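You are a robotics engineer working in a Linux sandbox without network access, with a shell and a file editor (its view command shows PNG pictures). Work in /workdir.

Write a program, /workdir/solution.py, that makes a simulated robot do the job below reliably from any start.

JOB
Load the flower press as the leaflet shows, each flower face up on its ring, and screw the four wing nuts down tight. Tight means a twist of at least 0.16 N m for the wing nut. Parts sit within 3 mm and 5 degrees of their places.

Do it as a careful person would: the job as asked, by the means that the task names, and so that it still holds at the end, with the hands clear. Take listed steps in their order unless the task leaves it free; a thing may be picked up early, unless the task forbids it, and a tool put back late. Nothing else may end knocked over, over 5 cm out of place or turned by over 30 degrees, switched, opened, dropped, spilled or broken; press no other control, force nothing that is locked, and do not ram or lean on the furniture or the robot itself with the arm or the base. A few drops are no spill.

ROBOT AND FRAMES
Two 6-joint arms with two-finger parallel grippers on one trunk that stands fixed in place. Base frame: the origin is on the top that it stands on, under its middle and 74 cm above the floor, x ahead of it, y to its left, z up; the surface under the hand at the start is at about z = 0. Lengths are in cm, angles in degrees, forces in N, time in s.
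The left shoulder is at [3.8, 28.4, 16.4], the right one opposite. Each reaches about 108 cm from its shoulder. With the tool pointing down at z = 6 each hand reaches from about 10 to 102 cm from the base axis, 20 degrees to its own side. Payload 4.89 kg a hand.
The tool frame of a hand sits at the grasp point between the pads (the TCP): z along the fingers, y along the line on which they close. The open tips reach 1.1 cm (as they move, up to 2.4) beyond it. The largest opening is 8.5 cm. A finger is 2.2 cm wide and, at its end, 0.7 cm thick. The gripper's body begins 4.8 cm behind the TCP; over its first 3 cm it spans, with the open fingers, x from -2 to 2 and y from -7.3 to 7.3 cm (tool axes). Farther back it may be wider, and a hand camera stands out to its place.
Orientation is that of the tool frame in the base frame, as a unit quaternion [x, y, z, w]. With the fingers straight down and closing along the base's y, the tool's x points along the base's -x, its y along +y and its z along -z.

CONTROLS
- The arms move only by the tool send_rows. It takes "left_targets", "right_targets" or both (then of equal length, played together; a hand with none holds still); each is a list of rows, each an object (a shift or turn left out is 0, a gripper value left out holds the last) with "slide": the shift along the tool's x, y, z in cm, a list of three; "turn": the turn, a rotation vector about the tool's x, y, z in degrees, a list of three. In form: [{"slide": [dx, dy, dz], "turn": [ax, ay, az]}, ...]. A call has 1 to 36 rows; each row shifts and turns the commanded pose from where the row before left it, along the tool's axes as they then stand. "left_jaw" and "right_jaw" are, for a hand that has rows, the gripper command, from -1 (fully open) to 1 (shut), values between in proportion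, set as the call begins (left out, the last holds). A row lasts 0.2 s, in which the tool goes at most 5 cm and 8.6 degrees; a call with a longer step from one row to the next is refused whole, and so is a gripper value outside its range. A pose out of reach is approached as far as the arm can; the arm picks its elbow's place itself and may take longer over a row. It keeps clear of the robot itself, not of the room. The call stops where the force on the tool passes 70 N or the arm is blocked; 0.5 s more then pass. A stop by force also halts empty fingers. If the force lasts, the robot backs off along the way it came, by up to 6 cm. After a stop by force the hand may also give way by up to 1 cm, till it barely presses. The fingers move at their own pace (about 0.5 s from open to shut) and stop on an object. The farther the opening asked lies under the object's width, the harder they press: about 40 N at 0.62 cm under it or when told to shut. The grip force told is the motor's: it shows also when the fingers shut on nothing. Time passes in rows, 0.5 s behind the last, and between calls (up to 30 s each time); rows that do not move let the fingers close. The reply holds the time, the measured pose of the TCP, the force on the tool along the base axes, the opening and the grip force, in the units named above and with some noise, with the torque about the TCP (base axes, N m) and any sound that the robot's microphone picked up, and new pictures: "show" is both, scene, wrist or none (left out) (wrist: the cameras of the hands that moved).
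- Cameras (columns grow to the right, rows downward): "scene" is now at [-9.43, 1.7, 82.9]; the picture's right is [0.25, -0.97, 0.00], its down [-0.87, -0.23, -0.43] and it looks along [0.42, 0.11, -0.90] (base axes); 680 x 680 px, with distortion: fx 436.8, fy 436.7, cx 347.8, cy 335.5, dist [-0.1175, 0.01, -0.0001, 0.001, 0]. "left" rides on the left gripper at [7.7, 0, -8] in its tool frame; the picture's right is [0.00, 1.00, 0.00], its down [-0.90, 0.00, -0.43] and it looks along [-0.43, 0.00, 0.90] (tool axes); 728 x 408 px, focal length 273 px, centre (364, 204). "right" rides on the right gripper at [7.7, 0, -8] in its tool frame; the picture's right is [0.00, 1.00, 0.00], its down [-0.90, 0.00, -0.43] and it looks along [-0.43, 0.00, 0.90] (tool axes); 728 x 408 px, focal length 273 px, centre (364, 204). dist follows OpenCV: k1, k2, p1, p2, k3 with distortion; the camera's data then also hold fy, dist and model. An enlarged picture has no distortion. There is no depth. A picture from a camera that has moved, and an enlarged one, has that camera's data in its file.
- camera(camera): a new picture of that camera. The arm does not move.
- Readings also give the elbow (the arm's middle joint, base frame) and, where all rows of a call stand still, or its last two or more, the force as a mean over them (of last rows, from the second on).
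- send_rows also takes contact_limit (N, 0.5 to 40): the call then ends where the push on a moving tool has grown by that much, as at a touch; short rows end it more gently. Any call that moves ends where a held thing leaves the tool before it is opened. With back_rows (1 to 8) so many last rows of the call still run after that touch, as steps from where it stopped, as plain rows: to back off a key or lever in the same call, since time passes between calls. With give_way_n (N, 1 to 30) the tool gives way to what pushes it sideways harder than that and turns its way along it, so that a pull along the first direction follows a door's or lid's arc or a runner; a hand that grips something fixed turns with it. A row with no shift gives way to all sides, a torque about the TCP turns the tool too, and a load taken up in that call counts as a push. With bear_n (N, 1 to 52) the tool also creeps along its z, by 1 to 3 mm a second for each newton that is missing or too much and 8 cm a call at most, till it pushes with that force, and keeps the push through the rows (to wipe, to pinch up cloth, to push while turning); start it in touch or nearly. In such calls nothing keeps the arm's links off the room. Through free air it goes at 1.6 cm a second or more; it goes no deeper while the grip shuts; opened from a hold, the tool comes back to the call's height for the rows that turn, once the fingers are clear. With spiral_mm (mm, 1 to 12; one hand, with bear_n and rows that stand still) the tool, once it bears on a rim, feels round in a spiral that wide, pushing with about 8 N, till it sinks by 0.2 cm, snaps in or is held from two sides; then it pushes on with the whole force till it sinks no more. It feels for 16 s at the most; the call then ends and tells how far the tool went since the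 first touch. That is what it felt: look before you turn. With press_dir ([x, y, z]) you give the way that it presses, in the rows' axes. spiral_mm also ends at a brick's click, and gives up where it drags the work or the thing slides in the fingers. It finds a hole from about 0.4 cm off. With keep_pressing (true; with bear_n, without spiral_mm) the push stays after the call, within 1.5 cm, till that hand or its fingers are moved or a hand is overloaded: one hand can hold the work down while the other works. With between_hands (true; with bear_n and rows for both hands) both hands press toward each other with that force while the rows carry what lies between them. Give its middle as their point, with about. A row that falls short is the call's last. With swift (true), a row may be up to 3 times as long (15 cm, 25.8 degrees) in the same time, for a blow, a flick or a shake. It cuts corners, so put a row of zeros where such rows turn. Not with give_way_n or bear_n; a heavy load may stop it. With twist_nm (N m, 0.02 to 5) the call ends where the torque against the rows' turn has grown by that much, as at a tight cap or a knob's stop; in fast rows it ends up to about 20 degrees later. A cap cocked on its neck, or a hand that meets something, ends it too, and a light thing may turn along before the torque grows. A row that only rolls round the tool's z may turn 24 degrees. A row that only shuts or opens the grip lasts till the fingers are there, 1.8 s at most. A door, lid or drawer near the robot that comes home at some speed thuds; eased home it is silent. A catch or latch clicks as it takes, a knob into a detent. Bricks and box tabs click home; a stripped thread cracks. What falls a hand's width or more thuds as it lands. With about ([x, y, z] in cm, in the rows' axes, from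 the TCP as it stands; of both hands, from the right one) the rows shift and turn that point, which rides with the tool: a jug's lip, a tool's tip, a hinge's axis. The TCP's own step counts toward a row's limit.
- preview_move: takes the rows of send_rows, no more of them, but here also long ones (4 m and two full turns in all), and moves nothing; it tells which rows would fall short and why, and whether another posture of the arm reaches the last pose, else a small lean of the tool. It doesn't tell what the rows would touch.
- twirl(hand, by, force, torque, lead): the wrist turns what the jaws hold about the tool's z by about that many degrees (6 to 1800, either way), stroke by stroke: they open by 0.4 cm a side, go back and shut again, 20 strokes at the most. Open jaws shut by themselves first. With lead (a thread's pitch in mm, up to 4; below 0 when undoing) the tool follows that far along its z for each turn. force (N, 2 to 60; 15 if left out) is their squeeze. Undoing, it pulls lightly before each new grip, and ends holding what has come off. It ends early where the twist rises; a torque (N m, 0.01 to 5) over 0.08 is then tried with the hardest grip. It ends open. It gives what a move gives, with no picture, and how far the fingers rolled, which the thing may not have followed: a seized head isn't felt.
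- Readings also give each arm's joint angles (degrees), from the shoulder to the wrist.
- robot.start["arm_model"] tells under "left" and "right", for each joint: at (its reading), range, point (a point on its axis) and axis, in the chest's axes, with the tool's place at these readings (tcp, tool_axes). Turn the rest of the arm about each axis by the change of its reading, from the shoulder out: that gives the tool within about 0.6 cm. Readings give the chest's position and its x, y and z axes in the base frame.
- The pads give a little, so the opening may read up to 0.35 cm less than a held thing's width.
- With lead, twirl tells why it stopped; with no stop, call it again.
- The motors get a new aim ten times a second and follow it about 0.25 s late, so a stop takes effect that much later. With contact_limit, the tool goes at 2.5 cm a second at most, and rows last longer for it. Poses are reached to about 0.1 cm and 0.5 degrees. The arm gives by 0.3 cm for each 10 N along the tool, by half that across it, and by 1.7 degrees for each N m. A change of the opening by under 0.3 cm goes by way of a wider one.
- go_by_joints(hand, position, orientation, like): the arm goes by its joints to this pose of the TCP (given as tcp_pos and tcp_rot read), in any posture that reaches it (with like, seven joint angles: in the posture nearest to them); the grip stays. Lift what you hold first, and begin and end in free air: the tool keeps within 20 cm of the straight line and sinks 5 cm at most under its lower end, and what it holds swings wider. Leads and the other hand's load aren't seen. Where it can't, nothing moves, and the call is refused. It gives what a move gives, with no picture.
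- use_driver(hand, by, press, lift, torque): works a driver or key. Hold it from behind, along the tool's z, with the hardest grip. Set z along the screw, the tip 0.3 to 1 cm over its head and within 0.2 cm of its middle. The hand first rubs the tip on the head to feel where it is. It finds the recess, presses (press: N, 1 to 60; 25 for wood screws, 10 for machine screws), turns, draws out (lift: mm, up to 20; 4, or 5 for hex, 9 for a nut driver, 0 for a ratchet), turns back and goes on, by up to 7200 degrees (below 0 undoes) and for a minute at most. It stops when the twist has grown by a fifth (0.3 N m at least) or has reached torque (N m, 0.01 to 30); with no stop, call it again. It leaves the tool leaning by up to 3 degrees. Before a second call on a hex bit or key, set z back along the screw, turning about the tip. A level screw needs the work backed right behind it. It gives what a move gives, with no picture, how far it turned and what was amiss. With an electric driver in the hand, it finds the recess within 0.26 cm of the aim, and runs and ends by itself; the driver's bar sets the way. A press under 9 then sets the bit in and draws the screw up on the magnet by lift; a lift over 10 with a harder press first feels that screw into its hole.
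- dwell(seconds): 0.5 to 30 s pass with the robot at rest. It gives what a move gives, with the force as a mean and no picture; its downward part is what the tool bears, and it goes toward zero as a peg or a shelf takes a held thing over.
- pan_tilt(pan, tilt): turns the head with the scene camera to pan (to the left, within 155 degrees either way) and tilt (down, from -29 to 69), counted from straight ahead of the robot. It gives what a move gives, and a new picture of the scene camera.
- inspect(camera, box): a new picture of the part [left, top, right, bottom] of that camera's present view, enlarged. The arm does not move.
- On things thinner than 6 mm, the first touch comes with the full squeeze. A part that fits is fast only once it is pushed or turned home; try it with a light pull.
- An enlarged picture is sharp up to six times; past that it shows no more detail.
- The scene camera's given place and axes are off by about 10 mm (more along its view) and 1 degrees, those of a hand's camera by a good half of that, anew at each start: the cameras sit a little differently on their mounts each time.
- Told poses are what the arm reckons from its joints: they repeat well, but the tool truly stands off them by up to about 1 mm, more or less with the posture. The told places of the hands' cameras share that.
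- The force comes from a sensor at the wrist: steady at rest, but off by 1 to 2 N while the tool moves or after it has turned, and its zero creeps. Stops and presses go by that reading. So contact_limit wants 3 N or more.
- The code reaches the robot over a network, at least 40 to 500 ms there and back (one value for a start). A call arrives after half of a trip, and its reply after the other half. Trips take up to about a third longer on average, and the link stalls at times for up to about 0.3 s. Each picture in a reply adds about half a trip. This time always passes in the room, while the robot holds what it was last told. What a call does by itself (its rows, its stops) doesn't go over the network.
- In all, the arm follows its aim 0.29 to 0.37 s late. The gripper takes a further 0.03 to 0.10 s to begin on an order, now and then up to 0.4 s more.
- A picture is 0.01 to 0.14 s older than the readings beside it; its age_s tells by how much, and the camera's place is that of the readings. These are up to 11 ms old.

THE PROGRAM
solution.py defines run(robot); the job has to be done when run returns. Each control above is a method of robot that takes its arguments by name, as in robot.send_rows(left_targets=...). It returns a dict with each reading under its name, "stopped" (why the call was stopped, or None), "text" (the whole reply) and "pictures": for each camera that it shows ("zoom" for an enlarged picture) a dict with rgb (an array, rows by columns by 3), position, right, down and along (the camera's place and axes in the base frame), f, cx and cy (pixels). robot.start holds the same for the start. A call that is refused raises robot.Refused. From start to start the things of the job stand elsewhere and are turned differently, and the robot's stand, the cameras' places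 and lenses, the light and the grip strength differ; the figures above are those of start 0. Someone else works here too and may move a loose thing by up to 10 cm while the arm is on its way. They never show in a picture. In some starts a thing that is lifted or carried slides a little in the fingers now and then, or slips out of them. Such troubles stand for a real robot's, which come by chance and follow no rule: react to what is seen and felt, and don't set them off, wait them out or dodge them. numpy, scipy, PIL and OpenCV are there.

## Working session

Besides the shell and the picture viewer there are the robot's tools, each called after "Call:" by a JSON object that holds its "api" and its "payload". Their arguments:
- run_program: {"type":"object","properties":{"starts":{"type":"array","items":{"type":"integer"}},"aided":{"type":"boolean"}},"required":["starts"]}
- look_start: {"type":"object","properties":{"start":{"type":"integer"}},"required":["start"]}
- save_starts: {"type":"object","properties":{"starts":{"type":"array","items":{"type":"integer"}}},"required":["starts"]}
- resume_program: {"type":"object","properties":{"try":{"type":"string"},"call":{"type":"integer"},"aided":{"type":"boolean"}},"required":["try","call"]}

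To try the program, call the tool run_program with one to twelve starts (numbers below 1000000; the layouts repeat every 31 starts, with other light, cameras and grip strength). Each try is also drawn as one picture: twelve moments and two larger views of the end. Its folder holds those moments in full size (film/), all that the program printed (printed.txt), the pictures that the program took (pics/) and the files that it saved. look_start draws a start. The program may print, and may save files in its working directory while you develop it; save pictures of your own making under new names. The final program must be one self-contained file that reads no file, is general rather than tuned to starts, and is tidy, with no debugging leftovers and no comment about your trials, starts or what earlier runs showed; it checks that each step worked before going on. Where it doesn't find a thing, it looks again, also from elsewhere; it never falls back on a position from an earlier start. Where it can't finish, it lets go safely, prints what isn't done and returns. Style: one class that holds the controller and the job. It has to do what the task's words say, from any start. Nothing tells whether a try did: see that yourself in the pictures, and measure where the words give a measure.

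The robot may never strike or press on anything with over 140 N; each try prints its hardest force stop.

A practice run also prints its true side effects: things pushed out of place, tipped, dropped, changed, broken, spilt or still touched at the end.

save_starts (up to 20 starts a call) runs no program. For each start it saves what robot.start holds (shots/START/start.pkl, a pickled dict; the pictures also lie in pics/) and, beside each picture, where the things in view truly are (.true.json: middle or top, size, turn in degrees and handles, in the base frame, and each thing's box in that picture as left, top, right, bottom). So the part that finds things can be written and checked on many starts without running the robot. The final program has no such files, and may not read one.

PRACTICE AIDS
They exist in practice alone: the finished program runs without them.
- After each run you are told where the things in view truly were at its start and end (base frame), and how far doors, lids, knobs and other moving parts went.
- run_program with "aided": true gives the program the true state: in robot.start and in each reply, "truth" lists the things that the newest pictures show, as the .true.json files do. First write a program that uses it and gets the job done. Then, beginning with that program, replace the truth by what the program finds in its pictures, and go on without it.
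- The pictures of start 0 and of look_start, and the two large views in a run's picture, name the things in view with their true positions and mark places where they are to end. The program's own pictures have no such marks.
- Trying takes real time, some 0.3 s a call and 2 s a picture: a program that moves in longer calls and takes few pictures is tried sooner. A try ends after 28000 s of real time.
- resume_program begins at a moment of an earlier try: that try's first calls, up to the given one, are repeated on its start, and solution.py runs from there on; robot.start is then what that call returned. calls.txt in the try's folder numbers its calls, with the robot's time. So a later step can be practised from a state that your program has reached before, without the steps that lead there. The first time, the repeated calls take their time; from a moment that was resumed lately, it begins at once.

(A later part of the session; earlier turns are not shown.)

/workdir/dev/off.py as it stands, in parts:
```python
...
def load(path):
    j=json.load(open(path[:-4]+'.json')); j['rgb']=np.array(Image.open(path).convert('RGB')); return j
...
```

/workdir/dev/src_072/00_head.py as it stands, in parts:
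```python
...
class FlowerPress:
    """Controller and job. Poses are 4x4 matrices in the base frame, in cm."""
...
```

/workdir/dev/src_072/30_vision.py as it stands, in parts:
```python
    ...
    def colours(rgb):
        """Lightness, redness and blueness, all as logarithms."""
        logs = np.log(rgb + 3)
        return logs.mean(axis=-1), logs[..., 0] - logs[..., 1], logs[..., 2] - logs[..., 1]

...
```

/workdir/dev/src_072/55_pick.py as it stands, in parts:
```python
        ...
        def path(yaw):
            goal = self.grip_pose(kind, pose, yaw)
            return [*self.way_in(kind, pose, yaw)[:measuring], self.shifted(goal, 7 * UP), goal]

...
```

```bash
cd /workdir && cat src/35_find.py src/40_survey.py
```

```text
    # ------------------------------------------------------------- finders

    def find_rings(self, chart, where):
        """Rough poses of the ring patterns of pads in a part of a chart."""
        lines = cv2.GaussianBlur(self.dark_lines(chart), (0, 0), 1.0)

        def score(x, y):
            rings = np.abs(np.hypot(np.abs(x) - RING_OFFSET, np.abs(y) - RING_OFFSET) - RING_RADIUS) < 0.15
            return (self.cover(lines, rings) - self.cover(lines, np.hypot(x, y) < 6)) * where

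        return self.best_turns(chart, score, 6, range(0, 90, 6), 0.08, 9)

    def find_pads(self, view, height=BLOCK_TOP + PAD_THICK):
        """Poses of the upper faces of pads that lie near that height."""
        chart = self.table_chart(view, height)
        poses = self.find_rings(chart, self.band(chart, chart.blue, 0, 6.5) > 0.55)
        fits = [self.fit([view], "pad", pose, FLOATING) for pose in poses]
        return [pose for pose, share in fits if share > 0.55]

    def find_boards(self, view, height=BLOCK_TOP + BOARD_THICK):
        chart = self.table_chart(view, height)
        lines = self.dark_lines(chart)
        ring = self.band(chart, lines, BOARD_RING_RADIUS - 0.2, BOARD_RING_RADIUS + 0.2)
        score = (ring - self.band(chart, lines, 4.7, 6)) * (self.band(chart, chart.wood, 4.7, 7.5) > 0.6)
        fits = []
        for cell in self.peaks(chart, score, 0.12, 9):
            near = self.chart(view, self.flat(chart.places[cell]), 11.5, 0.16)
            x, y = self.grid(near, 11.5)
            turns = np.radians(np.arange(0, 90, 2))
            inside = [near.wood[np.maximum(np.abs(x * np.cos(a) + y * np.sin(a)),
                                           np.abs(y * np.cos(a) - x * np.sin(a))) < BOARD_HALF].mean() for a in turns]
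            pose = self.flat(chart.places[cell], np.degrees(turns[np.argmax(inside)]))
            fits.append(self.fit([view], "board", pose, FLOATING))
        return [pose for pose, share in fits if share > 0.5]

    def find_bases(self, view):
        chart = self.table_chart(view, BASE_TOP)
        plain = self.band(chart, self.dark_lines(chart), 0, 4.5) < 0.03

        def score(x, y):
            size = np.maximum(np.abs(x), np.abs(y))
            return plain * (self.cover(chart.wood, size < BASE_HALF - 0.3)
                            + self.cover(chart.green, (size > BASE_HALF + 0.5) & (size < BASE_HALF + 1.5)) / 2)

        poses = self.best_turns(chart, score, 13.5, range(-45, 45, 4), 1.1, 12)
        fits = [self.fit([view], "base", pose, FLOATING, (1.0, 0.6, 0.4, 0.3)) for pose in poses]
        return [pose for pose, share in fits if share > 0.4]

    @staticmethod
    def paper(chart):
        """Mask of the leaflet with its drawings, and of the wall."""
        bright = chart.grey & (chart.light > np.median(chart.light[chart.green]) + 0.1 if chart.green.any() else True)
        labels, _ = ndimage.label(ndimage.binary_closing(bright, iterations=int(0.35 / chart.cell)))
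        large = np.bincount(labels.ravel()) * chart.cell ** 2 > 80
        large[0] = False
        rest, _ = ndimage.label(~large[labels] & chart.seen)
        table = np.bincount(rest.ravel(), chart.green.ravel()) * chart.cell ** 2 > 15
        table[0] = False
        return ~table[rest] & chart.seen

    def find_daisies(self, view, height=FLOWER_TOP):
        chart = self.table_chart(view, height)
        score = np.minimum(self.band(chart, chart.yellow, 0, 0.4), self.band(chart, chart.grey, 0.85, 1.4))
        score -= self.band(chart, chart.grey, 2.3, 3.0)
        return [self.flat(chart.places[cell]) for cell in self.peaks(chart, score, 0.45, 3)]

    def find_gerberas(self, view, height=FLOWER_TOP):
        chart = self.table_chart(view, height)
        score = self.band(chart, chart.pink, 1.0, 2.3) - self.band(chart, chart.pink, 3.0, 3.6)
        return [self.flat(chart.places[cell]) for cell in self.peaks(chart, score, 0.6, 4)]

    def find_washers(self, view, height=WASHER_TOP):
        chart = self.table_chart(view, height)
        ground = chart.green | chart.wood | chart.brown | chart.blue
        score = (np.minimum(self.band(chart, chart.grey, 0.6, 1.0), self.band(chart, ground, 1.6, 2.1))
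                 - self.band(chart, chart.yellow, 0, 0.5))
        ring = self.band(chart, chart.light, 0.6, 1.0)
        score *= self.band(chart, chart.light ** 2, 0.6, 1.0) - ring ** 2 < 0.15 ** 2
        fits = [self.refine(view, "washer", self.flat(chart.places[cell])) for cell in self.peaks(chart, score, 0.65, 2.2)]
        return [pose for pose, share in fits if share > 0.6]

    def find_nuts(self, view, height=BOSS_HEIGHT):
        chart = self.table_chart(view, height)
        yellow = chart.yellow & (self.band(chart, chart.grey, 0, 1.5) < 0.45)
        labels, count = ndimage.label(ndimage.binary_dilation(yellow, iterations=2))
        poses = []
        for label in range(1, count + 1):
            blob = yellow & (labels == label)
            places = chart.places[blob]
            if 1.0 < len(places) * chart.cell ** 2 < 9 and chart.brass[blob].mean() > 0.15:
                wings = np.linalg.eigh(np.cov(places[:, :2].T))[1][:, 1]
                poses.append(self.flat(places.mean(axis=0), np.degrees(np.arctan2(wings[1], wings[0]))))
        return poses

    def find_flat_ring(self, view, pose, inner, outer, within):
        """The middle of a flat metal ring or disc near a pose, and how well it shows."""
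        cell = 0.015
        chart = self.chart(view, pose, within + outer + 0.1, cell)
        blur = max(1.2, 0.7 * self.gap(view.pose, pose)[0] / view.f / cell)
        slopes = ndimage.gaussian_gradient_magnitude(np.log(chart.rgb + 20), blur, axes=(0, 1))
        edges = np.minimum(slopes.max(axis=2) * blur / 0.03, 1)
        rims = np.mean([self.band(chart, edges, radius - cell, radius + cell) for radius in (inner, outer) if radius], axis=0)
        score = rims - self.band(chart, edges, inner and inner + 0.07, outer - 0.07)
        score *= np.linalg.norm(chart.places - pose[:3, 3], axis=2) < within
        best = np.unravel_index(score.argmax(), score.shape)
        return self.frame(chart.places[best], pose[:3, :3]), score[best]

    def brass_outline(self, view, point):
        """Points on the outline of the brass thing at a point, in the camera's frame; None if there is none."""
        chart = self.chart(view, self.frame(point, view.pose[:3, :3]), 3.2, 0.04)
        labels, _ = ndimage.label(ndimage.binary_opening(chart.yellow | chart.brass))
        near = labels[(np.hypot(*self.grid(chart, 3.2)) < 1.5) & (labels > 0)]
        if len(near) < 300:
            return None
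        blob = ndimage.binary_fill_holes(labels == np.bincount(near).argmax())
        return self.apply(np.linalg.inv(view.pose), chart.places[ndimage.binary_dilation(blob) & ~blob][::4])

    def fit_nut(self, views, points):
        """A nut's pose, however it lies, from its outline in pictures; and how far the outlines are off, in cm."""
        angles = np.radians(np.arange(0, 360, 10))
        ring = np.c_[np.cos(angles), np.sin(angles), np.zeros(len(angles))]
        wing = np.array([(x, side * WING_THICK / 2, z) for x, z in WING_OUTLINE for side in (-1, 1)])
        parts = [np.vstack([ring * BOSS_RADIUS, ring * BOSS_FOOT_RADIUS - BOSS_HEIGHT * UP]), wing, wing * (-1, 1, 1)]
        outlines = [(np.linalg.inv(view.pose), self.brass_outline(view, point)) for view, point in zip(views, points)]
        self.require(all(outline is not None for _, outline in outlines), "a nut does not show clearly")

        def errors(change, start):
            gaps = []
            for into, outline in outlines:
                corners = [self.apply(into @ self.nudged(start, change), part) for part in parts]
                extents = np.array([((part * outline[0, 2] / part[:, 2:]) @ ring.T).max(axis=0) for part in corners])
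                gaps.append((outline @ ring.T - extents[:, None]).max(axis=2).min(axis=0))
            return np.concatenate(gaps)

        fits = []
        for yaw, tilt in product(range(0, 360, 45), ((0, 0), (0, 40), (45, 0), (95, 0))):
            start = self.nudged(self.flat(points[0], yaw), (0, 0, 0, *tilt, 0))
            solved = least_squares(errors, np.zeros(6), x_scale=(1, 1, 1, 40, 40, 40), loss="soft_l1", f_scale=0.05,
                                   max_nfev=15, args=(start,))
            fits.append((self.nudged(start, solved.x), np.abs(solved.fun).mean()))
        return min(fits, key=lambda fit: fit[1])

    @staticmethod
    def table_top(chart):
        """Mask of the green table with all that stands on it."""
        labels, _ = ndimage.label(chart.green)
        large = np.bincount(labels.ravel()) * chart.cell ** 2 > 60
        large[0] = False
        hull = np.zeros(labels.shape, np.uint8)
        if large.any():
            cv2.fillConvexPoly(hull, cv2.convexHull(np.argwhere(large[labels])[:, ::-1].astype(np.int32)), 1)
        return hull > 0

    def find_pots(self, view):
        chart = self.table_chart(view, POT_TOP)
        score = self.band(chart, chart.brown, 0, POT_RADIUS)
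        return [self.flat(chart.places[cell]) for cell in self.peaks(chart, score, 0.85, 3 * POT_RADIUS)]

    def find_leaflets(self, view):
        """Poses of the leaflet's face, from the middle of its foot line."""
        chart = self.table_chart(view, 0)
        paper = self.paper(chart)

        def score(x, y):
            behind, within = (x > 0) & (x < 2), np.abs(y) < LEAFLET_HALF
            ends = behind & ~within & (np.abs(y) < LEAFLET_HALF + 4)
            return (self.cover(paper, behind & within) + self.cover(chart.green, ends) / 2
                    + self.cover(chart.green | chart.wood | chart.brown, (x > -2) & (x <= 0) & within))

        feet = self.best_turns(chart, score, LEAFLET_HALF + 4, range(-24, 25, 2), 1.8, 200)
        return [self.nudged(foot, (0, 0, 0, 0, -LEAFLET_SLOPE, 0)) for foot in feet]

    # -------------------------------------------------------------- survey

    def note(self, kind, pose):
        """Keeps a thing in mind, or corrects the place of one that is known already."""
        if kind in ("pad", "board"):
            self.forget(*[block for block in self.known("block") if self.gap(block.pose, pose)[0] < 4])
        for thing in self.known(kind):
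            distance = self.gap(thing.pose, pose)[0]
            if distance < 2.4:
                if distance > 1.2 or not thing.measured:
                    thing.pose, thing.measured = pose, False
                return thing
        self.things.append(SimpleNamespace(kind=kind, pose=pose, measured=False))
        return self.things[-1]

    def known(self, kind):
        return [thing for thing in self.things if thing.kind == kind]

    def forget(self, *gone):
        self.things = [thing for thing in self.things if not any(thing is other for other in gone)]

    def heading(self, hand, point):
        """Direction from an arm's foot to a point."""
        x, y, _ = np.asarray(point) - self.arms[hand].points[0]
        return np.degrees(np.arctan2(y, x))

    def parking(self, hand):
        """Where a hand waits: high up, and swung outward as far as the other hand needs."""
        x, y, _ = self.arms[hand].points[0]
        swung = self.flat((x, y, 0), np.sign(y) * self.swing)
        return swung @ self.pointing_down((30 + self.swing / 4.5, 3 * np.sign(y), 40))

    def park(self, hand):
        if self.gap(self.pose(hand), self.parking(hand))[0] > 2:
            self.travel(hand, self.parking(hand))

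    def take_over(self, hand):
        """Gets the other hand out of the way; if this one bars its way, this one withdraws first."""
        try:
            self.park(OTHER[hand])
        except RuntimeError:
            self.park(hand)
            self.park(OTHER[hand])
        self.busy = hand

    def overview(self):
        """Finds the press and the tall things near it with the head camera."""
        for hand in self.arms:
            self.slide(hand, (0, 0, max(0, 38 - self.pose(hand)[2, 3])), step=4)
        for hand in self.arms:
            self.park(hand)
        pan, tilt = self.now["head pan, tilt"]
        for turn in (20, -20, 0, None):
            view = self.look("scene")
            bases = self.find_bases(view)
            if bases:
                break
            if turn is None:
                raise RuntimeError("the press is nowhere to be seen")
            self.call("pan_tilt", pan=pan + turn, tilt=tilt - 4)
        for pose in self.find_pots(view):
            self.note("pot", pose)
        for pose in self.find_leaflets(view):
            self.note("leaflet", pose)
            self.note("wall", self.flat(self.apply(pose, (LEAFLET_LENGTH, 0, 0))))
        seen = self.fit([view], "base", self.on_level(bases[0], BASE_TOP, view), reaches=(1.0, 0.6))[0]
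        self.stack, self.bolts = self.note("stack", seen), self.note("bolts", seen)

    def on_level(self, pose, height, view):
        """pose moved along the line of sight to a height."""
        camera = view.pose[:3, 3]
        return self.flat(camera + (pose[:3, 3] - camera) * (height - camera[2]) / (pose[2, 3] - camera[2]),
                         self.yaw_of(pose))

    def match_readings(self, hand, tools, views):
        """Solves for the camera's mount, and for the small offset of its told places from the tool's readings."""
        terms = np.vstack([np.c_[tool[:3, :3], np.eye(3, 2)] for tool in tools])
        gaps = np.concatenate([view.told[:3, 3] - tool[:3, 3] for tool, view in zip(tools, views)])
        known = np.r_[self.mounts[hand][:3, 3], 0, 0]
        change = np.linalg.lstsq(terms, gaps - terms @ known, rcond=0.1)[0]
        self.mounts[hand][:3, 3] += change[:3]
        self.offsets[hand] += (*change[3:], 0)
        self.debug("readings", hand, change, np.std(gaps - terms @ (known + change)))
        for view in views:
            view.told[:2, 3] -= change[3:]

    def calibrate(self, hand):
        """Looks at the press from several sides; solves for its place and for how the camera sits."""
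        press = self.stack.pose
        home = self.heading(hand, press[:3, 3])
        tools, views, traces = [], [], []
        for turn, height, ahead, aside in ((0, 36, 8, 0), (-120, 26, 6, 6), (-120, 26, 10, -7), (0, 24, 6, -7),
                                           (0, 24, 6, 7), (120, 26, 10, 7), (120, 26, 6, -6), (60, 22, 5, 0)):
            place = press[:3, 3] + self.spin(UP, home + turn) @ (self.mounts[hand][0, 3] - ahead, aside, 0)
            goal = self.pointing_down((*place[:2], height + self.mounts[hand][2, 3]), home + turn)
            if self.clearance(hand, [goal]) < 1.5 or not self.way_to(hand, goal):
                continue
            self.travel(hand, goal)
            view = self.zoom(hand, press[:3, 3], 13)
            for base in self.find_bases(view)[:1]:
                base, share = self.fit([view], "base", base, FREE, (0.4, 0.2, 0.15))
                if share > 0.5 and self.gap(base, press)[0] < 6:
                    tools.append(self.pose(hand))
                    views.append(view)
                    traces.append(self.trace(view, self.models["base"], base, 0.15))
                    press = self.on_level(base, BASE_TOP, view)
        if len(views) < 4:
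            raise RuntimeError(f"the {hand} camera does not get a clear view of the press")
        self.match_readings(hand, tools, views)

        def errors(change):
            correction, pose = self.nudged(np.eye(4), change[:6]), self.nudged(press, change[6:] @ np.eye(6)[LEVEL])
            return np.concatenate([self.misfit(traced, view.told @ correction, pose)
                                   for traced, view in zip(traces, views)] + [change[:6] * 0.01])

        change = np.zeros(9)
        for scale in (0.5, 0.05):
            change = least_squares(errors, change, loss="soft_l1", f_scale=scale).x
        self.corrections[hand] = self.nudged(np.eye(4), change[:6])
        self.press[hand] = self.nudged(press, change[6:] @ np.eye(6)[LEVEL])
        self.debug("calibrate", hand, len(views), change[:6], self.press[hand][:3, 3], self.yaw_of(self.press[hand]), np.median(np.abs(errors(change))))
        shift = self.press[hand][:3, 3] - self.stack.pose[:3, 3]
        for thing in self.known("leaflet") + self.known("wall") + self.known("pot"):
            thing.pose = self.shifted(thing.pose, shift)
        self.stack.pose = self.bolts.pose = self.press[hand]

    def calibrate_head(self):
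        """Corrects the head camera's pose so that it sees the press where the hands found it."""
        press = self.press["scene"] = self.bolts.pose
        view = self.zoom("scene", press[:3, 3], 15)
        bases = self.find_bases(view)
        if not bases:
            raise RuntimeError("the head camera does not get a clear view of the press")
        base = self.fit([view], "base", bases[0], FLOATING, (0.4, 0.2, 0.15))[0]
        traced = self.trace(view, self.models["base"], base, 0.15)

        def errors(change):
            return np.concatenate([self.misfit(traced, self.nudged(view.told, change), press), change * 0.15])

        change = np.zeros(6)
        for scale in (1.0, 0.1):
            change = least_squares(errors, change, loss="soft_l1", f_scale=scale).x
        self.corrections["scene"] = self.nudged(np.eye(4), change)
        self.debug("head", change, np.median(np.abs(errors(change))))

    def in_press(self, pose):
        """Whether a pose lies over the base or its tabs."""
        x, y, _ = np.abs(self.apply(np.linalg.inv(self.bolts.pose), pose[:3, 3]))
        return max(x, y) < BASE_HALF + 0.6 or (x < 1.5 and y < BASE_HALF + 2.5)

    def over_block(self, kind, pose, view):
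        """A small part's pose from one picture, raised to a block's top if it is seen on one."""
        raised = self.on_level(pose, BLOCK_TOP + GRIPS[kind].face, view)
        on_it = [np.abs(self.apply(np.linalg.inv(block.pose), raised[:3, 3])[:2]).max() < BLOCK_HALF
                 for block in self.known("block")]
        return raised if any(on_it) else pose

    def take_stock(self, view):
        """Notes the loose things in a whole picture, but not what is in the press or drawn on the leaflet."""
        chart = self.table_chart(view, 0)
        elsewhere = self.paper(chart) | ~self.table_top(chart)
        for kind, finder in self.finders.items():
            for pose in finder(view):
                behind = np.linalg.norm(chart.places - self.on_level(pose, 0, view)[:3, 3], axis=2) < 0.5
                heights = np.linspace(BASE_TOP, self.stack.pose[2, 3], 3)
                if not (elsewhere[behind].any() or any(self.in_press(self.on_level(pose, z, view)) for z in heights)):
                    self.note(kind, pose if kind in ("pad", "board") else self.over_block(kind, pose, view))
        if not self.known("pot"):
            for pose in self.find_pots(view):
                self.note("pot", pose)

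    def look_down(self, hand, target, height, yaw=None, slant=0):
        """Puts a hand's camera straight over a point; False if there is no room for that."""
        yaw = self.heading(hand, target) if yaw is None else yaw
        for turn in (0, 90, -90, 45, -45, 180):
            goal = self.viewpoint(hand, (*target[:2], height), yaw + turn, slant)
            if self.clearance(hand, [goal]) > 1.5 and self.way_to(hand, goal):
                self.travel(hand, goal)
                return True
        return False

    def survey(self, hand, spots=((4, 8, 180), (-12, 18, 0), (8, 32, 90)), height=44):
        """Looks over the hand's half of the table from above."""
        self.take_over(hand)
        side = np.sign(self.arms[hand].points[0][1])
        for ahead, aside, yaw in spots:
            if self.look_down(hand, self.bolts.pose[:3, 3] + (ahead, aside * side, 0), height, yaw * side):
                self.take_stock(self.look(hand))

    def stock(self, kind):
        """The known parts of a kind; if there are none, they are looked for from farther and from nearer."""
        closer = [(ahead, aside, 0) for ahead, aside in product((-14, 14), (10, 30, 48))]
        if not self.known(kind):
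            self.swing = SWINGS[-1]
            for hand in (self.busy, OTHER[self.busy]):
                self.park(hand)
            self.take_stock(self.look("scene"))
            self.swing = 0
        for hand, options in product((self.busy, OTHER[self.busy]), ({}, {"spots": closer, "height": 30})):
            if not self.known(kind):
                self.survey(hand, **options)
        if not self.known(kind):
            raise LookupError(f"no loose {kind} is to be seen")
        return self.known(kind)

    def get_ready(self):
        self.things = []
        self.overview()
        for hand in ("right", "left"):
            self.calibrate(hand)
            self.survey(hand)
            self.park(hand)
        self.calibrate_head()
        for first, second in combinations(self.known("washer"), 2):
            x, y, _ = second.pose[:3, 3] - first.pose[:3, 3]
            if abs(np.hypot(x, y) - WASHER_SPACING) < 0.4:
                self.rail = np.degrees(np.arctan2(y, x))
        self.debug([(t.kind, *t.pose[:2, 3].round().astype(int).tolist()) for t in self.things], self.rail)
```

```bash
cd /workdir && f(){ grep -vE "preview|brass|sight|stroke|held at" runs/072_start$1/log.txt | cut -c1-420; }; f 27 | sed -n 5,22p; grep -n "scene" runs/072_start27/text.txt | tail -2 | cut -c1-100; ls runs/072_start53/pics | head -12; python3 - <<'EOF'
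from PIL import Image
import glob
a=sorted(glob.glob('/workdir/runs/072_start53/pics/*_scene.png'))[1]
b=sorted(glob.glob('/workdir/runs/072_start27/pics/*_scene.png'))[-1]
im=Image.new('RGB',(1360,680)); im.paste(Image.open(a),(0,0)); im.paste(Image.open(b),(680,0)); im.save('/tmp/m.png'); print(a,b)
EOF
```

```text
[126s #100] head [-0.03  0.08  1.48 -0.39 -0.34 -0.72] 0.008
[126s #100] [('pot', 57, 58), ('leaflet', 46, -1), ('wall', 65, -1), ('stack', 25, 8), ('bolts', 25, 8), ('pad', 22, 44), ('pad', 51, 32), ('board', 25, -9), ('daisy', 40, -12), ('daisy', 40, -5), ('daisy', 40, 2), ('daisy', 40, 10), ('gerbera', 39, -20), ('washer', 19, -26), ('washer', 24, -27), ('nut', 6, -16), ('nut', 23, -42), ('nut', 35, -27), ('nut', 36, -40), ('pad', 13, 22), ('washer', 9, -25), ('washer', 14,
[126s #100] checkpoint s1
[126s #100] checkpoint s2
[126s #101] plan 1.339 left [13.25 21.67] -1 90 -179.97 skew 0
[133s #104] close 0.889 [13.34 21.72  3.2   0.    0.   80.89]
[145s #112] head sees 0.978
[145s #112] grip change [ 0.31 -0.02 -0.   -0.    0.    0.13]
[147s #113] down left [32.18, 7.93, 16.21] F [0.0, 0.4, -0.4] T [-0.04, -0.01, 0.05] w 0.66 35.7 
[150s #114] down left [32.1, 7.9, 11.81] F [0.1, -0.5, -0.1] T [0.04, -0.02, -0.07] w 0.66 36.0 
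[150s #115] head sees 0.972
[150s #115] grip change [-0.01  0.01 -0.   -0.    0.   -0.06]
[151s #116] down left [31.82, 8.0, 10.57] F [0.6, 1.1, 0.5] T [-0.03, -0.12, 0.08] w 0.66 36.0 
[158s #120] head sees 0.956
[158s #120] laid pad [ 0.03  0.08 -0.28 -0.11 -0.24  0.18]
[158s #120] checkpoint s3
[161s #124] rings 1.0 [-0.08  0.02  0.    0.    0.    0.34] [(0.0, [0.0, 0.0]), (0.0, [0.0, 0.0]), (0.0, [0.0, 0.0]), (0.0, [0.0, 0.0])]
[161s #125] pick daisy left [39.72  2.13  2.3 ] daisy 300 0 1.5 0
288:#288 inspect {'camera': 'scene', 'box': [274, 285, 388, 399]} 5.92 times; it has an f, cx and cy
334:#334 camera {'camera': 'scene'} taken
000_left.json
000_left.png
000_right.json
000_right.png
000_scene.json
000_scene.png
008_scene.json
008_scene.png
009_scene.json
009_scene.png
010_scene.json
010_scene.png
/workdir/runs/072_start53/pics/008_scene.png /workdir/runs/072_start27/pics/374_scene.png
```

View /tmp/m.png

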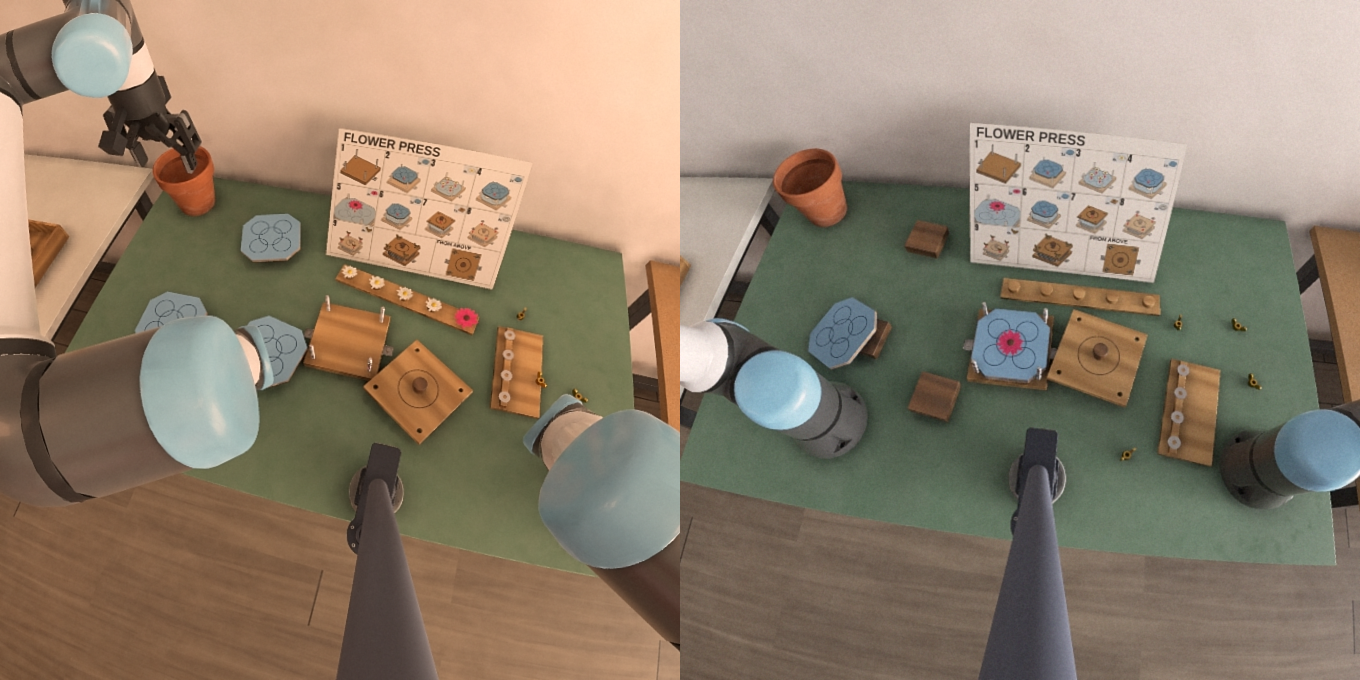

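```bash
cd /workdir && cat src/30_vision.py
```

```text
    # ------------------------------------------------------------ pictures

    @staticmethod
    def colours(rgb):
        """Lightness, redness and blueness, all as logarithms."""
        logs = np.log(rgb + 3)
        return logs.mean(axis=-1), logs[..., 0] - logs[..., 1], logs[..., 2] - logs[..., 1]

    def balance_colours(self, camera, picture):
        """Takes a camera's colour cast from the green table top."""
        light, red, blue = self.colours(cv2.GaussianBlur(picture["rgb"].astype(np.float32), (0, 0), 1.0))
        green = (red < -0.08) & (blue < 0.1) & (blue - red < 0.25) & (light > 3.6)
        if green.mean() > 0.05:
            self.gains[camera] = np.exp([TABLE_COLOUR[0] - np.median(red[green]), 0,
                                         TABLE_COLOUR[1] - np.median(blue[green])])

    def told_pose(self, picture):
        axes = np.array([picture["right"], picture["down"], picture["along"]]).T
        return self.frame(picture["position"], Rotation.from_matrix(axes).as_matrix())

    def view(self, camera, picture):
        """A picture in balanced colours, with its camera's corrected pose."""
        rgb = cv2.GaussianBlur((picture["rgb"] * self.gains[camera]).astype(np.float32), (0, 0), 0.6)
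        told = self.shifted(self.told_pose(picture), -self.offsets[camera])
        return SimpleNamespace(camera=camera, rgb=rgb, told=told, pose=told @ self.corrections[camera],
                               f=picture["f"], centre=np.array([picture["cx"], picture["cy"]]) - 0.5,
                               lens=picture.get("dist", (0, 0))[:2])

    def look(self, camera):
        self.whole[camera] = self.view(camera, self.call("camera", camera=camera)["pictures"][camera])
        return self.whole[camera]

    def zoom(self, camera, middle, radius):
        """An enlarged picture of what lies within radius of a point."""
        whole = self.whole[camera]
        whole.pose = (whole.told if camera == "scene" else self.pose(camera) @ self.mounts[camera]) @ self.corrections[camera]
        size = np.array(whole.rgb.shape[1::-1])
        depth = self.apply(np.linalg.inv(whole.pose), middle)[2]
        half = size / size[1] * np.clip(whole.f * radius / depth, size[1] / 12, size[1] / 2)
        centre = np.clip(self.project(whole, middle), half, size - half)
        box = [int(round(value)) for value in (*(centre - half), *(centre + half))]
        return self.view(camera, self.call("inspect", camera=camera, box=box)["pictures"]["zoom"])

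    def project(self, view, points):
        local = self.apply(np.linalg.inv(view.pose), points)
        plane = local[..., :2] / np.maximum(local[..., 2:], 1e-3)
        square = np.minimum((plane ** 2).sum(axis=-1, keepdims=True), 2.5)
        return view.f * plane * (1 + view.lens[0] * square + view.lens[1] * square ** 2) + view.centre

    def sample(self, view, points):
        """The colours at a 2-D array of places; nan outside the picture."""
        pixels = np.clip(self.project(view, points), -9, 9999).astype(np.float32)
        return cv2.remap(view.rgb, pixels[..., 0], pixels[..., 1], cv2.INTER_LINEAR,
                         borderMode=cv2.BORDER_CONSTANT, borderValue=(np.nan,) * 3)

    def chart(self, view, pose, half, cell):
        """The picture laid out on the xy plane of pose, with a mask for each colour."""
        steps = np.arange(-round(half / cell), round(half / cell) + 1) * cell
        local = np.stack([*np.meshgrid(steps, steps, indexing="ij"), np.zeros((len(steps),) * 2)], axis=-1)
        places = self.apply(pose, local)
        rgb = self.sample(view, places)
        light, red, blue = self.colours(rgb)
        return SimpleNamespace(
            pose=pose, cell=cell, places=places, seen=np.isfinite(light), light=np.nan_to_num(light, nan=4.5),
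            rgb=np.nan_to_num(rgb, nan=90),
            green=(red < -0.1) & (blue < -0.03) & (blue > -0.45) & (blue - red < 0.22),
            blue=(red < -0.1) & ((blue - red >= 0.22) | (light > 5.35)),
            wood=(red > 0.1) & (red < 0.38) & (blue < -0.2) & (blue > -0.58),
            brown=(red >= 0.3) & (blue < -0.12) & (blue > -0.7),
            yellow=(blue <= -0.58) & (red < 0.4),
            brass=blue < -0.75,
            pink=(red > 0.65) & (blue > 0.1),
            grey=(np.abs(red) < 0.11) & (blue > -0.17) & (blue < 0.13))

    def table_chart(self, view, height):
        """A coarse chart of what a picture shows of the level at that height."""
        axis, camera = view.pose[:3, 2], view.pose[:3, 3]
        middle = camera + axis * (camera[2] - height) / max(-axis[2], 0.5)
        return self.chart(view, self.flat((*middle[:2], height)), min(1.3 * camera[2], 62), 0.16)

    @staticmethod
    def grid(chart, half):
        steps = np.arange(-round(half / chart.cell), round(half / chart.cell) + 1) * chart.cell
        return np.meshgrid(steps, steps, indexing="ij")

    @staticmethod
    def cover(mask, shape):
        """For each cell, the mean of mask under a shape centred there."""
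        return cv2.filter2D(mask.astype(np.float32), -1, shape.astype(np.float32) / shape.sum(),
                            borderType=cv2.BORDER_CONSTANT)

    def band(self, chart, mask, inner, outer):
        radius = np.hypot(*self.grid(chart, outer))
        return self.cover(mask, (radius >= inner) & (radius <= outer))

    @staticmethod
    def peaks(chart, score, least, apart):
        """Cells of the best scores, no two nearer than apart."""
        score, found = score.copy(), []
        while score.max() > least and len(found) < 10:
            cell = np.unravel_index(score.argmax(), score.shape)
            found.append(cell)
            score[np.linalg.norm(chart.places - chart.places[cell], axis=2) < apart] = -np.inf
        return found

    def best_turns(self, chart, score_at, half, turns, least, apart):
        """Poses where score_at(x, y), given a turned grid, is best."""
        x, y = self.grid(chart, half)
        scores = np.array([score_at(x * np.cos(a) + y * np.sin(a), y * np.cos(a) - x * np.sin(a))
                           for a in np.radians(turns)])
        return [self.frame(chart.places[cell], chart.pose[:3, :3] @ self.spin(UP, turns[scores[:, *cell].argmax()]))
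                for cell in self.peaks(chart, scores.max(axis=0), least, apart)]

    @staticmethod
    def dark_lines(chart):
        size = int(0.4 / chart.cell) * 2 + 1
        closed = cv2.morphologyEx(chart.light, cv2.MORPH_CLOSE, np.ones((size, size), np.uint8))
        return np.clip((closed - chart.light - 0.04) / 0.12, 0, 1)

    # ------------------------------------------------------- model fitting

    @staticmethod
    def circles(centres, radius, mix, depth=None, count=36):
        """Model curve: a dark line, or with depth the rim of a part that thick (of a hole, if radius < 0).

        mix weighs red, green and blue so that the sum rises from the part to what lies behind it.
        """
        angles = np.linspace(0, 2 * np.pi, count, endpoint=False)
        normals = np.c_[np.cos(angles), np.sin(angles), np.zeros(count)]
        points = np.vstack([np.asarray(centre, float) + radius * normals for centre in centres])
        return SimpleNamespace(points=points, normals=np.tile(normals, (len(centres), 1)), mix=mix, depth=depth)

    def square(self, half, mix, depth):
        side = np.c_[np.full(20, half), np.linspace(0.8 - half, half - 0.8, 20), np.full(20, -BEVEL)]
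        turns = [self.spin(UP, 90 * k).T for k in range(4)]
        return SimpleNamespace(points=np.vstack([side @ turn for turn in turns]), mix=mix, depth=depth,
                               normals=np.vstack([np.tile(turn[0], (20, 1)) for turn in turns]))

    def make_models(self):
        """Curves that each part shows, in the frame of the middle of its upper face."""
        corners = np.c_[CORNERS, np.zeros(4)]
        return {
            "pad": [self.circles(corners * RING_OFFSET, RING_RADIUS, LIGHTER),
                    self.circles([ORIGIN], MIDDLE_RING_RADIUS, LIGHTER)],
            "board": [self.circles([ORIGIN], BOARD_RING_RADIUS, LIGHTER, count=72),
                      self.square(BOARD_HALF, GREENER, BOARD_THICK - 2 * BEVEL)],
            "base": [self.square(BASE_HALF, GREENER, BASE_TOP - 2 * BEVEL)],
            "daisy": [self.circles([ORIGIN], 0.54, (0, 0, 1), 0)],
            "gerbera": [self.circles([ORIGIN], 0.73, (1, -1, 0), 0)],
            **{name: [self.circles([ORIGIN], WASHER_RADIUS, mix, 0, 48), self.circles([ORIGIN], -WASHER_HOLE, mix, 0, 24)]
               for name, mix in (("washer", (0, 0, -1)), ("dark washer", (1, 0, -1)))},
        }

    def trace(self, view, model, pose, reach):
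        """Searches across a model's curves; gives their points, normals and the rays to what was found."""
        steps = np.linspace(-reach, reach, 41)
        step, found = steps[1] - steps[0], [np.zeros((0, 3, 3))]
        camera = self.apply(np.linalg.inv(pose), view.pose[:3, 3])
        pixel = np.linalg.norm(camera) / view.f
        for curve in model:
            side_shows = ((camera - curve.points) * curve.normals).sum(axis=1) > 0
            points = curve.points - np.outer(side_shows, UP * (curve.depth or 0))
            profiles = self.sample(view, self.apply(
                pose, points[:, None] + steps[:, None] * curve.normals[:, None])) @ np.array(curve.mix, float)
            seen = np.isfinite(profiles).all(axis=1)
            if not seen.any():
                continue
            order, blur = (2, max(0.05, pixel)) if curve.depth is None else (1, pixel)
            sigma = max(1.0, blur / step)
            response = ndimage.gaussian_filter1d(profiles[seen], sigma, axis=1, order=order, mode="nearest") * sigma ** order
            best = response[:, 1:-1].argmax(axis=1) + 1
            before, peak, after = (response[np.arange(len(best)), best + k] for k in (-1, 0, 1))
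            offset = steps[best] + step * np.clip((before - after) / np.minimum(
                2 * (before - 2 * peak + after), -1e-9), -1, 1)
            points, normals = points[seen], curve.normals[seen]
            rays = self.apply(np.linalg.inv(view.pose) @ pose, points + offset[:, None] * normals)
            found.append(np.stack([points, normals, rays], axis=1)[peak > max(0.3 * np.percentile(peak, 70), 3.0)])
        return np.vstack(found).transpose(1, 0, 2)

    def misfit(self, traced, camera, pose):
        """How far each traced point lies off its curve, in cm."""
        points, normals, rays = traced
        local = np.linalg.inv(pose) @ camera
        rays = rays @ local[:3, :3].T
        hits = local[:3, 3] + rays * ((points[:, 2] - local[2, 3]) / rays[:, 2])[:, None]
        return ((hits - points) * normals).sum(axis=1)

    def nudged(self, pose, change):
        """pose after a shift (cm) and a turn (degrees) along its own axes."""
        return pose @ self.frame(change[:3], cv2.Rodrigues(np.radians(change[3:6]))[0])

    def fit(self, views, name, pose, free=LEVEL, reaches=(0.7, 0.4, 0.2, 0.15)):
        """Fits a model's pose to pictures; also gives the share of its curves that was found there."""
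        model, free = self.models[name], np.eye(6)[free]
        for reach in reaches:
            traces = [self.trace(view, model, pose, reach) for view in views]
            if sum(len(traced[0]) for traced in traces) < 12:
                return pose, 0.0

            def errors(change):
                moved = self.nudged(pose, change @ free)
                return np.concatenate([self.misfit(traced, view.pose, moved) for traced, view in zip(traces, views)])

            solved = least_squares(errors, np.zeros(len(free)), loss="cauchy", f_scale=reach / 6, max_nfev=25)
            pose = self.nudged(pose, solved.x @ free)
        total = len(views) * sum(len(curve.points) for curve in model)
        return pose, (np.abs(solved.fun) < reaches[-1] / 3).sum() / total
```

```bash
cd /workdir && f(){ grep -vE "preview|brass|sight|stroke|held at" runs/072_start$1/log.txt | cut -c1-200; }; f 27 | awk '/checkpoint s4/{f=1} f' | head -8; n=$(grep "SETBACK the pad did not" runs/072_start27/log.txt | sed 's/.*#\([0-9]*\)\].*/\1/'); awk -v n=$n '{k=substr($1,2)+0} k>n-11 && k<=n+8' runs/072_start27/text.txt | sed 's/left_mean force.*| right_mean/mean/; s/[a-z]* joints allow.*\]//; s/j=\[[^]]*\]//' | cut -c1-260; cat > /tmp/o.py <<'EOF'
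exec(open('dev/off.py').read())
import os
seen=set(); rows=[]
for d in sorted(glob.glob('runs/0[5-7]*_start*')):
    n=int(d.split('start')[1])
    if n in seen or not os.path.exists(d+'/pics/000_scene.png'): continue
    seen.add(n); r=[n]
    for c in ('scene','left','right'):
        p=load(f'{d}/pics/000_{c}.png')
        light,red,blue=FlowerPress.colours(cv2.GaussianBlur(p['rgb'].astype(np.float32),(0,0),1.0))
        g=(red<-0.08)&(blue<0.1)&(blue-red<0.25)&(light>3.6)
        r+= [round(float(x),2) for x in (g.mean(),np.median(red[g]) if g.any() else 9,np.median(blue[g]) if g.any() else 9)]
    rows.append(r)
rows=np.array(rows); print(len(rows)); 
for k in (1,4,7): print(rows[np.argsort(rows[:,k])[:3]]); print('red',rows[:,k+1].min(),rows[:,k+1].max(),'blue',rows[:,k+2].min(),rows[:,k+2].max())
p=load('runs/072_start53/pics/000_scene.png'); l,r,b=FlowerPress.colours(cv2.GaussianBlur(p['rgb'].astype(np.float32),(0,0),2.0))
for y,x in ((450,280),(500,450),(290,590),(230,220),(620,200),(60,400),(345,345),(240,255)): print((y,x),p['rgb'][y,x],round(l[y,x],2),round(r[y,x],2),round(b[y,x],2))
EOF
python3 /tmp/o.py
```

```text
[283s #244] checkpoint s4
[283s #245] plan 0.438 left [21.68 44.01] -1 90 -179.97 skew 0
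[288s #248] close 0.928 [21.79 43.92  3.2   0.    0.   -1.18]
[298s #253] SETBACK the pad did not come along
[327s #268] plan 0.816 right [50.88 31.55] -1 270 -179.986 skew 0
[335s #271] close 0.983 [50.78 31.57  3.2   0.    0.   81.19]
[355s #280] head sees 0.972
[355s #280] grip change [ 0.23  0.04  0.    0.   -0.   -0.25]
#243 send_rows {'left_targets': 7} l=[25.64, 1.85, 23.25]  w=4.69 F=[0.5, 0.5, -0.3] 
#244 inspect {'camera': 'left', 'box': [162, 20, 565, 245]} 1.81 times; it has an f, cx and cy of its own
#245 preview_move {'left_targets': 36} l=None j=None w=None F=None every row is in reach
#246 preview_move {'left_targets': 16} l=None j=None w=None F=None every row is in reach
#247 send_rows {'left_targets': 14, 'left_jaw': 0.05882352941176472} l=[21.48, 35.24, 8.82]  w=3.95 F=[1.1, 1.6, 0.2] 
#248 inspect {'camera': 'left', 'box': [139, 82, 532, 302]} 1.85 times; it has an f, cx and cy of its own
#249 send_rows {'left_targets': 3, 'contact_limit': 10} l=[21.69, 35.05, 3.73]  w=3.95 F=[0.7, 0.6, 0.7] 
#250 send_rows {'left_targets': 4, 'contact_limit': 8} l=[21.64, 37.77, 3.7]  w=3.95 F=[-0.2, 0.0, -0.2] 
#251 send_rows {'left_targets': 6} l=[21.7, 39.16, 8.52]  w=3.99 F=[0.0, -0.1, -0.6] 
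#252 send_rows {'left_targets': 1, 'left_jaw': 1.0} l=[21.82, 39.01, 8.21]  w=2.62 F=[4.0, -9.8, -13.8] mean force: [-0.42, -0.45, -0.07] | 
#253 send_rows {'left_targets': 3} l=[21.91, 38.18, 12.77]  w=1.78 F=[8.1, -5.5, -3.5] 
#254 send_rows {'left_targets': 3} l=[21.85, 38.37, 16.77]  w=0.73 F=[-0.3, 0.7, -0.4] 
#255 preview_move {'left_targets': 4} l=None j=None w=None F=None every row is in reach
#256 send_rows {'left_targets': 2} l=[21.68, 38.11, 12.5]  w=0.73 F=[-0.3, 0.1, -0.5] 
#257 send_rows {'left_targets': 11, 'contact_limit': 5} l=[21.68, 39.19, 8.49]  w=0.73 F=[0.1, -0.6, 1.5] 
#258 send_rows {'left_targets': 1, 'left_jaw': 0.05882352941176472} l=[21.68, 39.19, 8.49]  w=3.99 F=[0.2, 0.3, 0.1] mean force: [-0.2, -0.45, 0.01] | 
#259 send_rows {'left_targets': 13} l=[21.66, 34.99, 8.71]  w=3.99 F=[0.2, -0.2, 0.0] 
#260 send_rows {'left_targets': 4} l=[21.65, 35.01, 15.98]  w=3.99 F=[0.2, -0.5, -0.3] 
#261 preview_move {'left_targets': 24} l=None j=None w=None F=None every row is in reach
56
[[53.    0.02 -0.1  -0.03  0.21 -0.17 -0.27  0.31 -0.21 -0.26]
 [ 5.    0.16 -0.24 -0.14  0.29 -0.19 -0.14  0.21 -0.23 -0.17]
 [94.    0.17 -0.19 -0.13  0.3  -0.19 -0.14  0.24 -0.21 -0.15]]
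red -0.28 -0.1 blue -0.24 -0.03
[[132.     0.18  -0.18  -0.19   0.18  -0.11  -0.25   0.3   -0.16  -0.2 ]
 [107.     0.21  -0.2   -0.16   0.21  -0.22  -0.17   0.21  -0.26  -0.13]
 [ 53.     0.02  -0.1   -0.03   0.21  -0.17  -0.27   0.31  -0.21  -0.26]]
red -0.26 -0.11 blue -0.27 -0.12
[[20.    0.17 -0.19 -0.2   0.33 -0.18 -0.21  0.2  -0.21 -0.2 ]
 [19.    0.23 -0.2  -0.17  0.26 -0.19 -0.19  0.2  -0.24 -0.15]
 [ 5.    0.16 -0.24 -0.14  0.29 -0.19 -0.14  0.21 -0.23 -0.17]]
red -0.3 -0.15 blue -0.26 -0.11
(450, 280) [101 101  72] 4.54 -0.01 -0.34
(500, 450) [111 113  79] 4.63 -0.02 -0.35
(290, 590) [118 120  84] 4.7 -0.02 -0.35
(230, 220) [191 205 197] 5.3 -0.07 -0.04
(620, 200) [127  95  69] 4.58 0.29 -0.31
(60, 400) [215 171 138] 5.16 0.24 -0.21
(345, 345) [185 116  62] 4.74 0.45 -0.6
(240, 255) [128 136 136] 4.92 -0.05 -0.01
```

```bash
cd /workdir && ls runs/072_start27/film; python3 dev/pm.py 2 0.9 072_start27:248,266 | tail -1; python3 - <<'EOF'
from PIL import Image
import glob
fs=sorted(glob.glob('/workdir/runs/072_start27/film/*'))
m=Image.open('/tmp/m.png'); im=Image.new('RGB',(1360,m.height+680)); im.paste(m,(0,0))
sel=[f for f in fs if 'end' not in f][5:7]; print(sel)
for i,f in enumerate(sel): im.paste(Image.open(f).resize((680,680)),(680*i,m.height))
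im.save('/tmp/m.png')
EOF
grep -E "^#(25[123]) " runs/072_start27/text.txt | cut -c1-140; cat src/15_clear.py | sed -n 1,110p
```

```text
00_0s.png
01_23s.png
02_57s.png
03_79s.png
04_107s.png
05_140s.png
06_187s.png
07_231s.png
08_288s.png
09_362s.png
10_475s.png
11_561s.png
['runs/072_start27/pics/281_zoom.png', 'runs/072_start27/pics/298_left.png']
['/workdir/runs/072_start27/film/05_140s.png', '/workdir/runs/072_start27/film/06_187s.png']
#251 send_rows {'left_targets': 6} l=[21.7, 39.16, 8.52] j=[28.6, -9.2, 0.0, 152.2, 105.3, 139.6, -134.8] w=3.99 F=[0.0, -0.1, -0.6] left jo
#252 send_rows {'left_targets': 1, 'left_jaw': 1.0} l=[21.82, 39.01, 8.21] j=[28.8, -8.4, 0.0, 152.2, 106.5, 139.4, -133.2] w=2.62 F=[4.0, -
#253 send_rows {'left_targets': 3} l=[21.91, 38.18, 12.77] j=[30.4, -16.7, 0.0, 147.4, 93.0, 138.6, -133.4] w=1.78 F=[8.1, -5.5, -3.5] left 
    # ----------------------------------------------------------- clearance

    def boxes(self, ignore):
        """Moves into the frames of the things' boxes, and the boxes' half sizes."""
        boxes = [(np.linalg.inv(thing.pose @ self.frame(middle)), half) for thing in self.things
                 if not any(thing is other for other in ignore) for middle, half in BOXES[thing.kind]]
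        boxes.append((self.frame((0, 0, 50)), (200, 200, 50 - 3 * any(other == "table" for other in ignore))))
        return [np.array(part) for part in zip(*boxes)]

    def spheres(self, hand, joints, opening):
        """Rows of x, y, z, radius that cover the upper arm, the rest of the arm, and the hand with its load."""
        arm, moves, parts = self.arms[hand], self.link_moves(hand, joints), []
        for link, start, end, radius in arm.links:
            points = np.linspace(start, end, int(np.linalg.norm(end - start) / 3) + 2)
            parts.append(np.c_[self.apply(moves[link], points), np.full(len(points), radius)])
        half = opening / 2
        tool = [(0, 0, -7.5, 2.8), (7.7, 0, -8.5, 2.4), (5, 0, -10.5, 2.0)]
        for side in (-1, 1):
            tool += [(0, side * (4.5 + opening / 10), -6.5, 2.0), (0, side * (half + 1.2), -3.0, 1.5),
                     (0, side * (half + 0.3), self.tip_reach(opening) - 1.2, 1.1)]
        tool = np.vstack([tool, self.load[hand]])
        tool[:, :3] = self.apply(moves[-1] @ arm.tool, tool[:, :3])
        return np.vstack(parts[:2]), np.vstack(parts[2:]), tool

    @staticmethod
    def sphere_gap(first, second):
        distance = np.linalg.norm(first[:, None, :3] - second[None, :, :3], axis=2)
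        return (distance - first[:, None, 3] - second[None, :, 3]).min()

    def gauge(self, hand, opening=None, ignore=()):
        """A function that gives, for an arm's joint angles, the least gap between it and all else.

        ignore holds things to leave out; with "table" that too, and with "parked" the other arm counts as parked.
        """
        opening = self.width(hand) if opening is None else opening
        other = OTHER[hand]
        parked = any(item == "parked" for item in ignore)
        posture = self.inverse(other, self.parking(other)) if parked else self.joints(other)
        feet = np.array([(*arm.points[0][:2], z, 6.5) for arm in self.arms.values() for z in range(1, 18, 4)])
        mast = np.vstack([np.linspace((0, 0, 10, 2.2), (-14, 0, 80, 2.2), 24), (0, 0, 1, 5.5), (0, 0, 9, 5), (-7, 0, 10, 3)])
        mast[:, :3] = self.apply(self.flat(ORIGIN, self.now["head pan, tilt"][0]), mast[:, :3])
        others = np.vstack([*self.spheres(other, posture, self.width(other)), mast])
        into, halves = self.boxes(ignore)

        def room(joints):
            upper, arm, tool = self.spheres(hand, joints, opening)
            moving, own = np.vstack([arm, tool]), np.vstack([feet, upper])
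            out = np.abs(moving[:, :3] @ into[:, :3, :3].transpose(0, 2, 1) + into[:, None, :3, 3]) - halves[:, None]
            distance = np.linalg.norm(np.maximum(out, 0), axis=2) + np.minimum(out.max(axis=2), 0)
            return min(self.sphere_gap(np.vstack([upper, moving]), others) - 1.5, self.sphere_gap(arm[-12:], own) - 0.5,
                       self.sphere_gap(tool, own) - 1.8, (distance - moving[:, 3]).min())

        return room

    def postures(self, hand, poses):
        """Joint angles along a run of poses, or None if the arm can't follow them."""
        postures = []
        for pose in poses:
            joints = self.inverse(hand, pose)
            if joints is None or (postures and np.abs(joints - postures[-1]).max() > 45):
                return None
            postures.append(joints)
        return postures

    def clearance(self, hand, poses, opening=None, ignore=(), give_up=-np.inf):
        """Least gap between the arm and all else over a run of poses; -inf if it can't follow them."""
        postures, least = self.postures(hand, poses), np.inf
        if postures is None:
            return -np.inf
        for gap in map(self.gauge(hand, opening, ignore), postures):
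            least = min(least, gap)
            if least <= give_up:
                break
        return least

    def slack(self, hand, pose):
        """How far the elbow and the wrist are from their ends at a pose, on about the scale of a gap in cm."""
        joints, (low, high) = self.inverse(hand, pose), self.arms[hand].limits.T
        return min((joints[2] - low[2] - 14) / 8, (high[2] - joints[2] - 5) / 2, (high[5] - abs(joints[5]) - 6) / 10)

    def line(self, *poses):
        """Poses at short steps along straight lines through the given ones."""
        steps = [poses[0]]
        for start, end in zip(poses, poses[1:]):
            distance, angle = self.gap(start, end)
            count = int(max(distance / 3, angle / 7)) + 1
            steps += [self.between(start, end, (i + 1) / count) for i in range(count)]
        return steps

    def joint_steps(self, hand, first, last):
        """Joint angles at short, even steps from one posture to another."""
        distance = self.gap(self.forward(hand, first), self.forward(hand, last))[0]
        return list(np.linspace(first, last, int(max(np.abs(last - first).max() / 6, distance / 3.5)) + 2))

    def sweep(self, hand, start, end, postures=None):
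        """Poses from one to another through the given postures, or with all joints turning evenly."""
        first, last = self.inverse(hand, start), self.inverse(hand, end)
        if first is None or last is None:
            return [start, end]
        postures = postures or self.joint_steps(hand, first, last)
        errors = [np.linalg.inv(self.forward(hand, joints)) @ pose for joints, pose in ((first, start), (last, end))]
        return [self.forward(hand, joints) @ self.between(*errors, share)
                for joints, share in zip(postures, np.linspace(0, 1, len(postures)))]

    def explore(self, hand, ends, roomy):
        """Postures from one end to the other, found by growing a random tree from each until they meet; or None."""
        random = np.random.default_rng(0)

        def free(joints):
            again = self.inverse(hand, self.forward(hand, joints))
```

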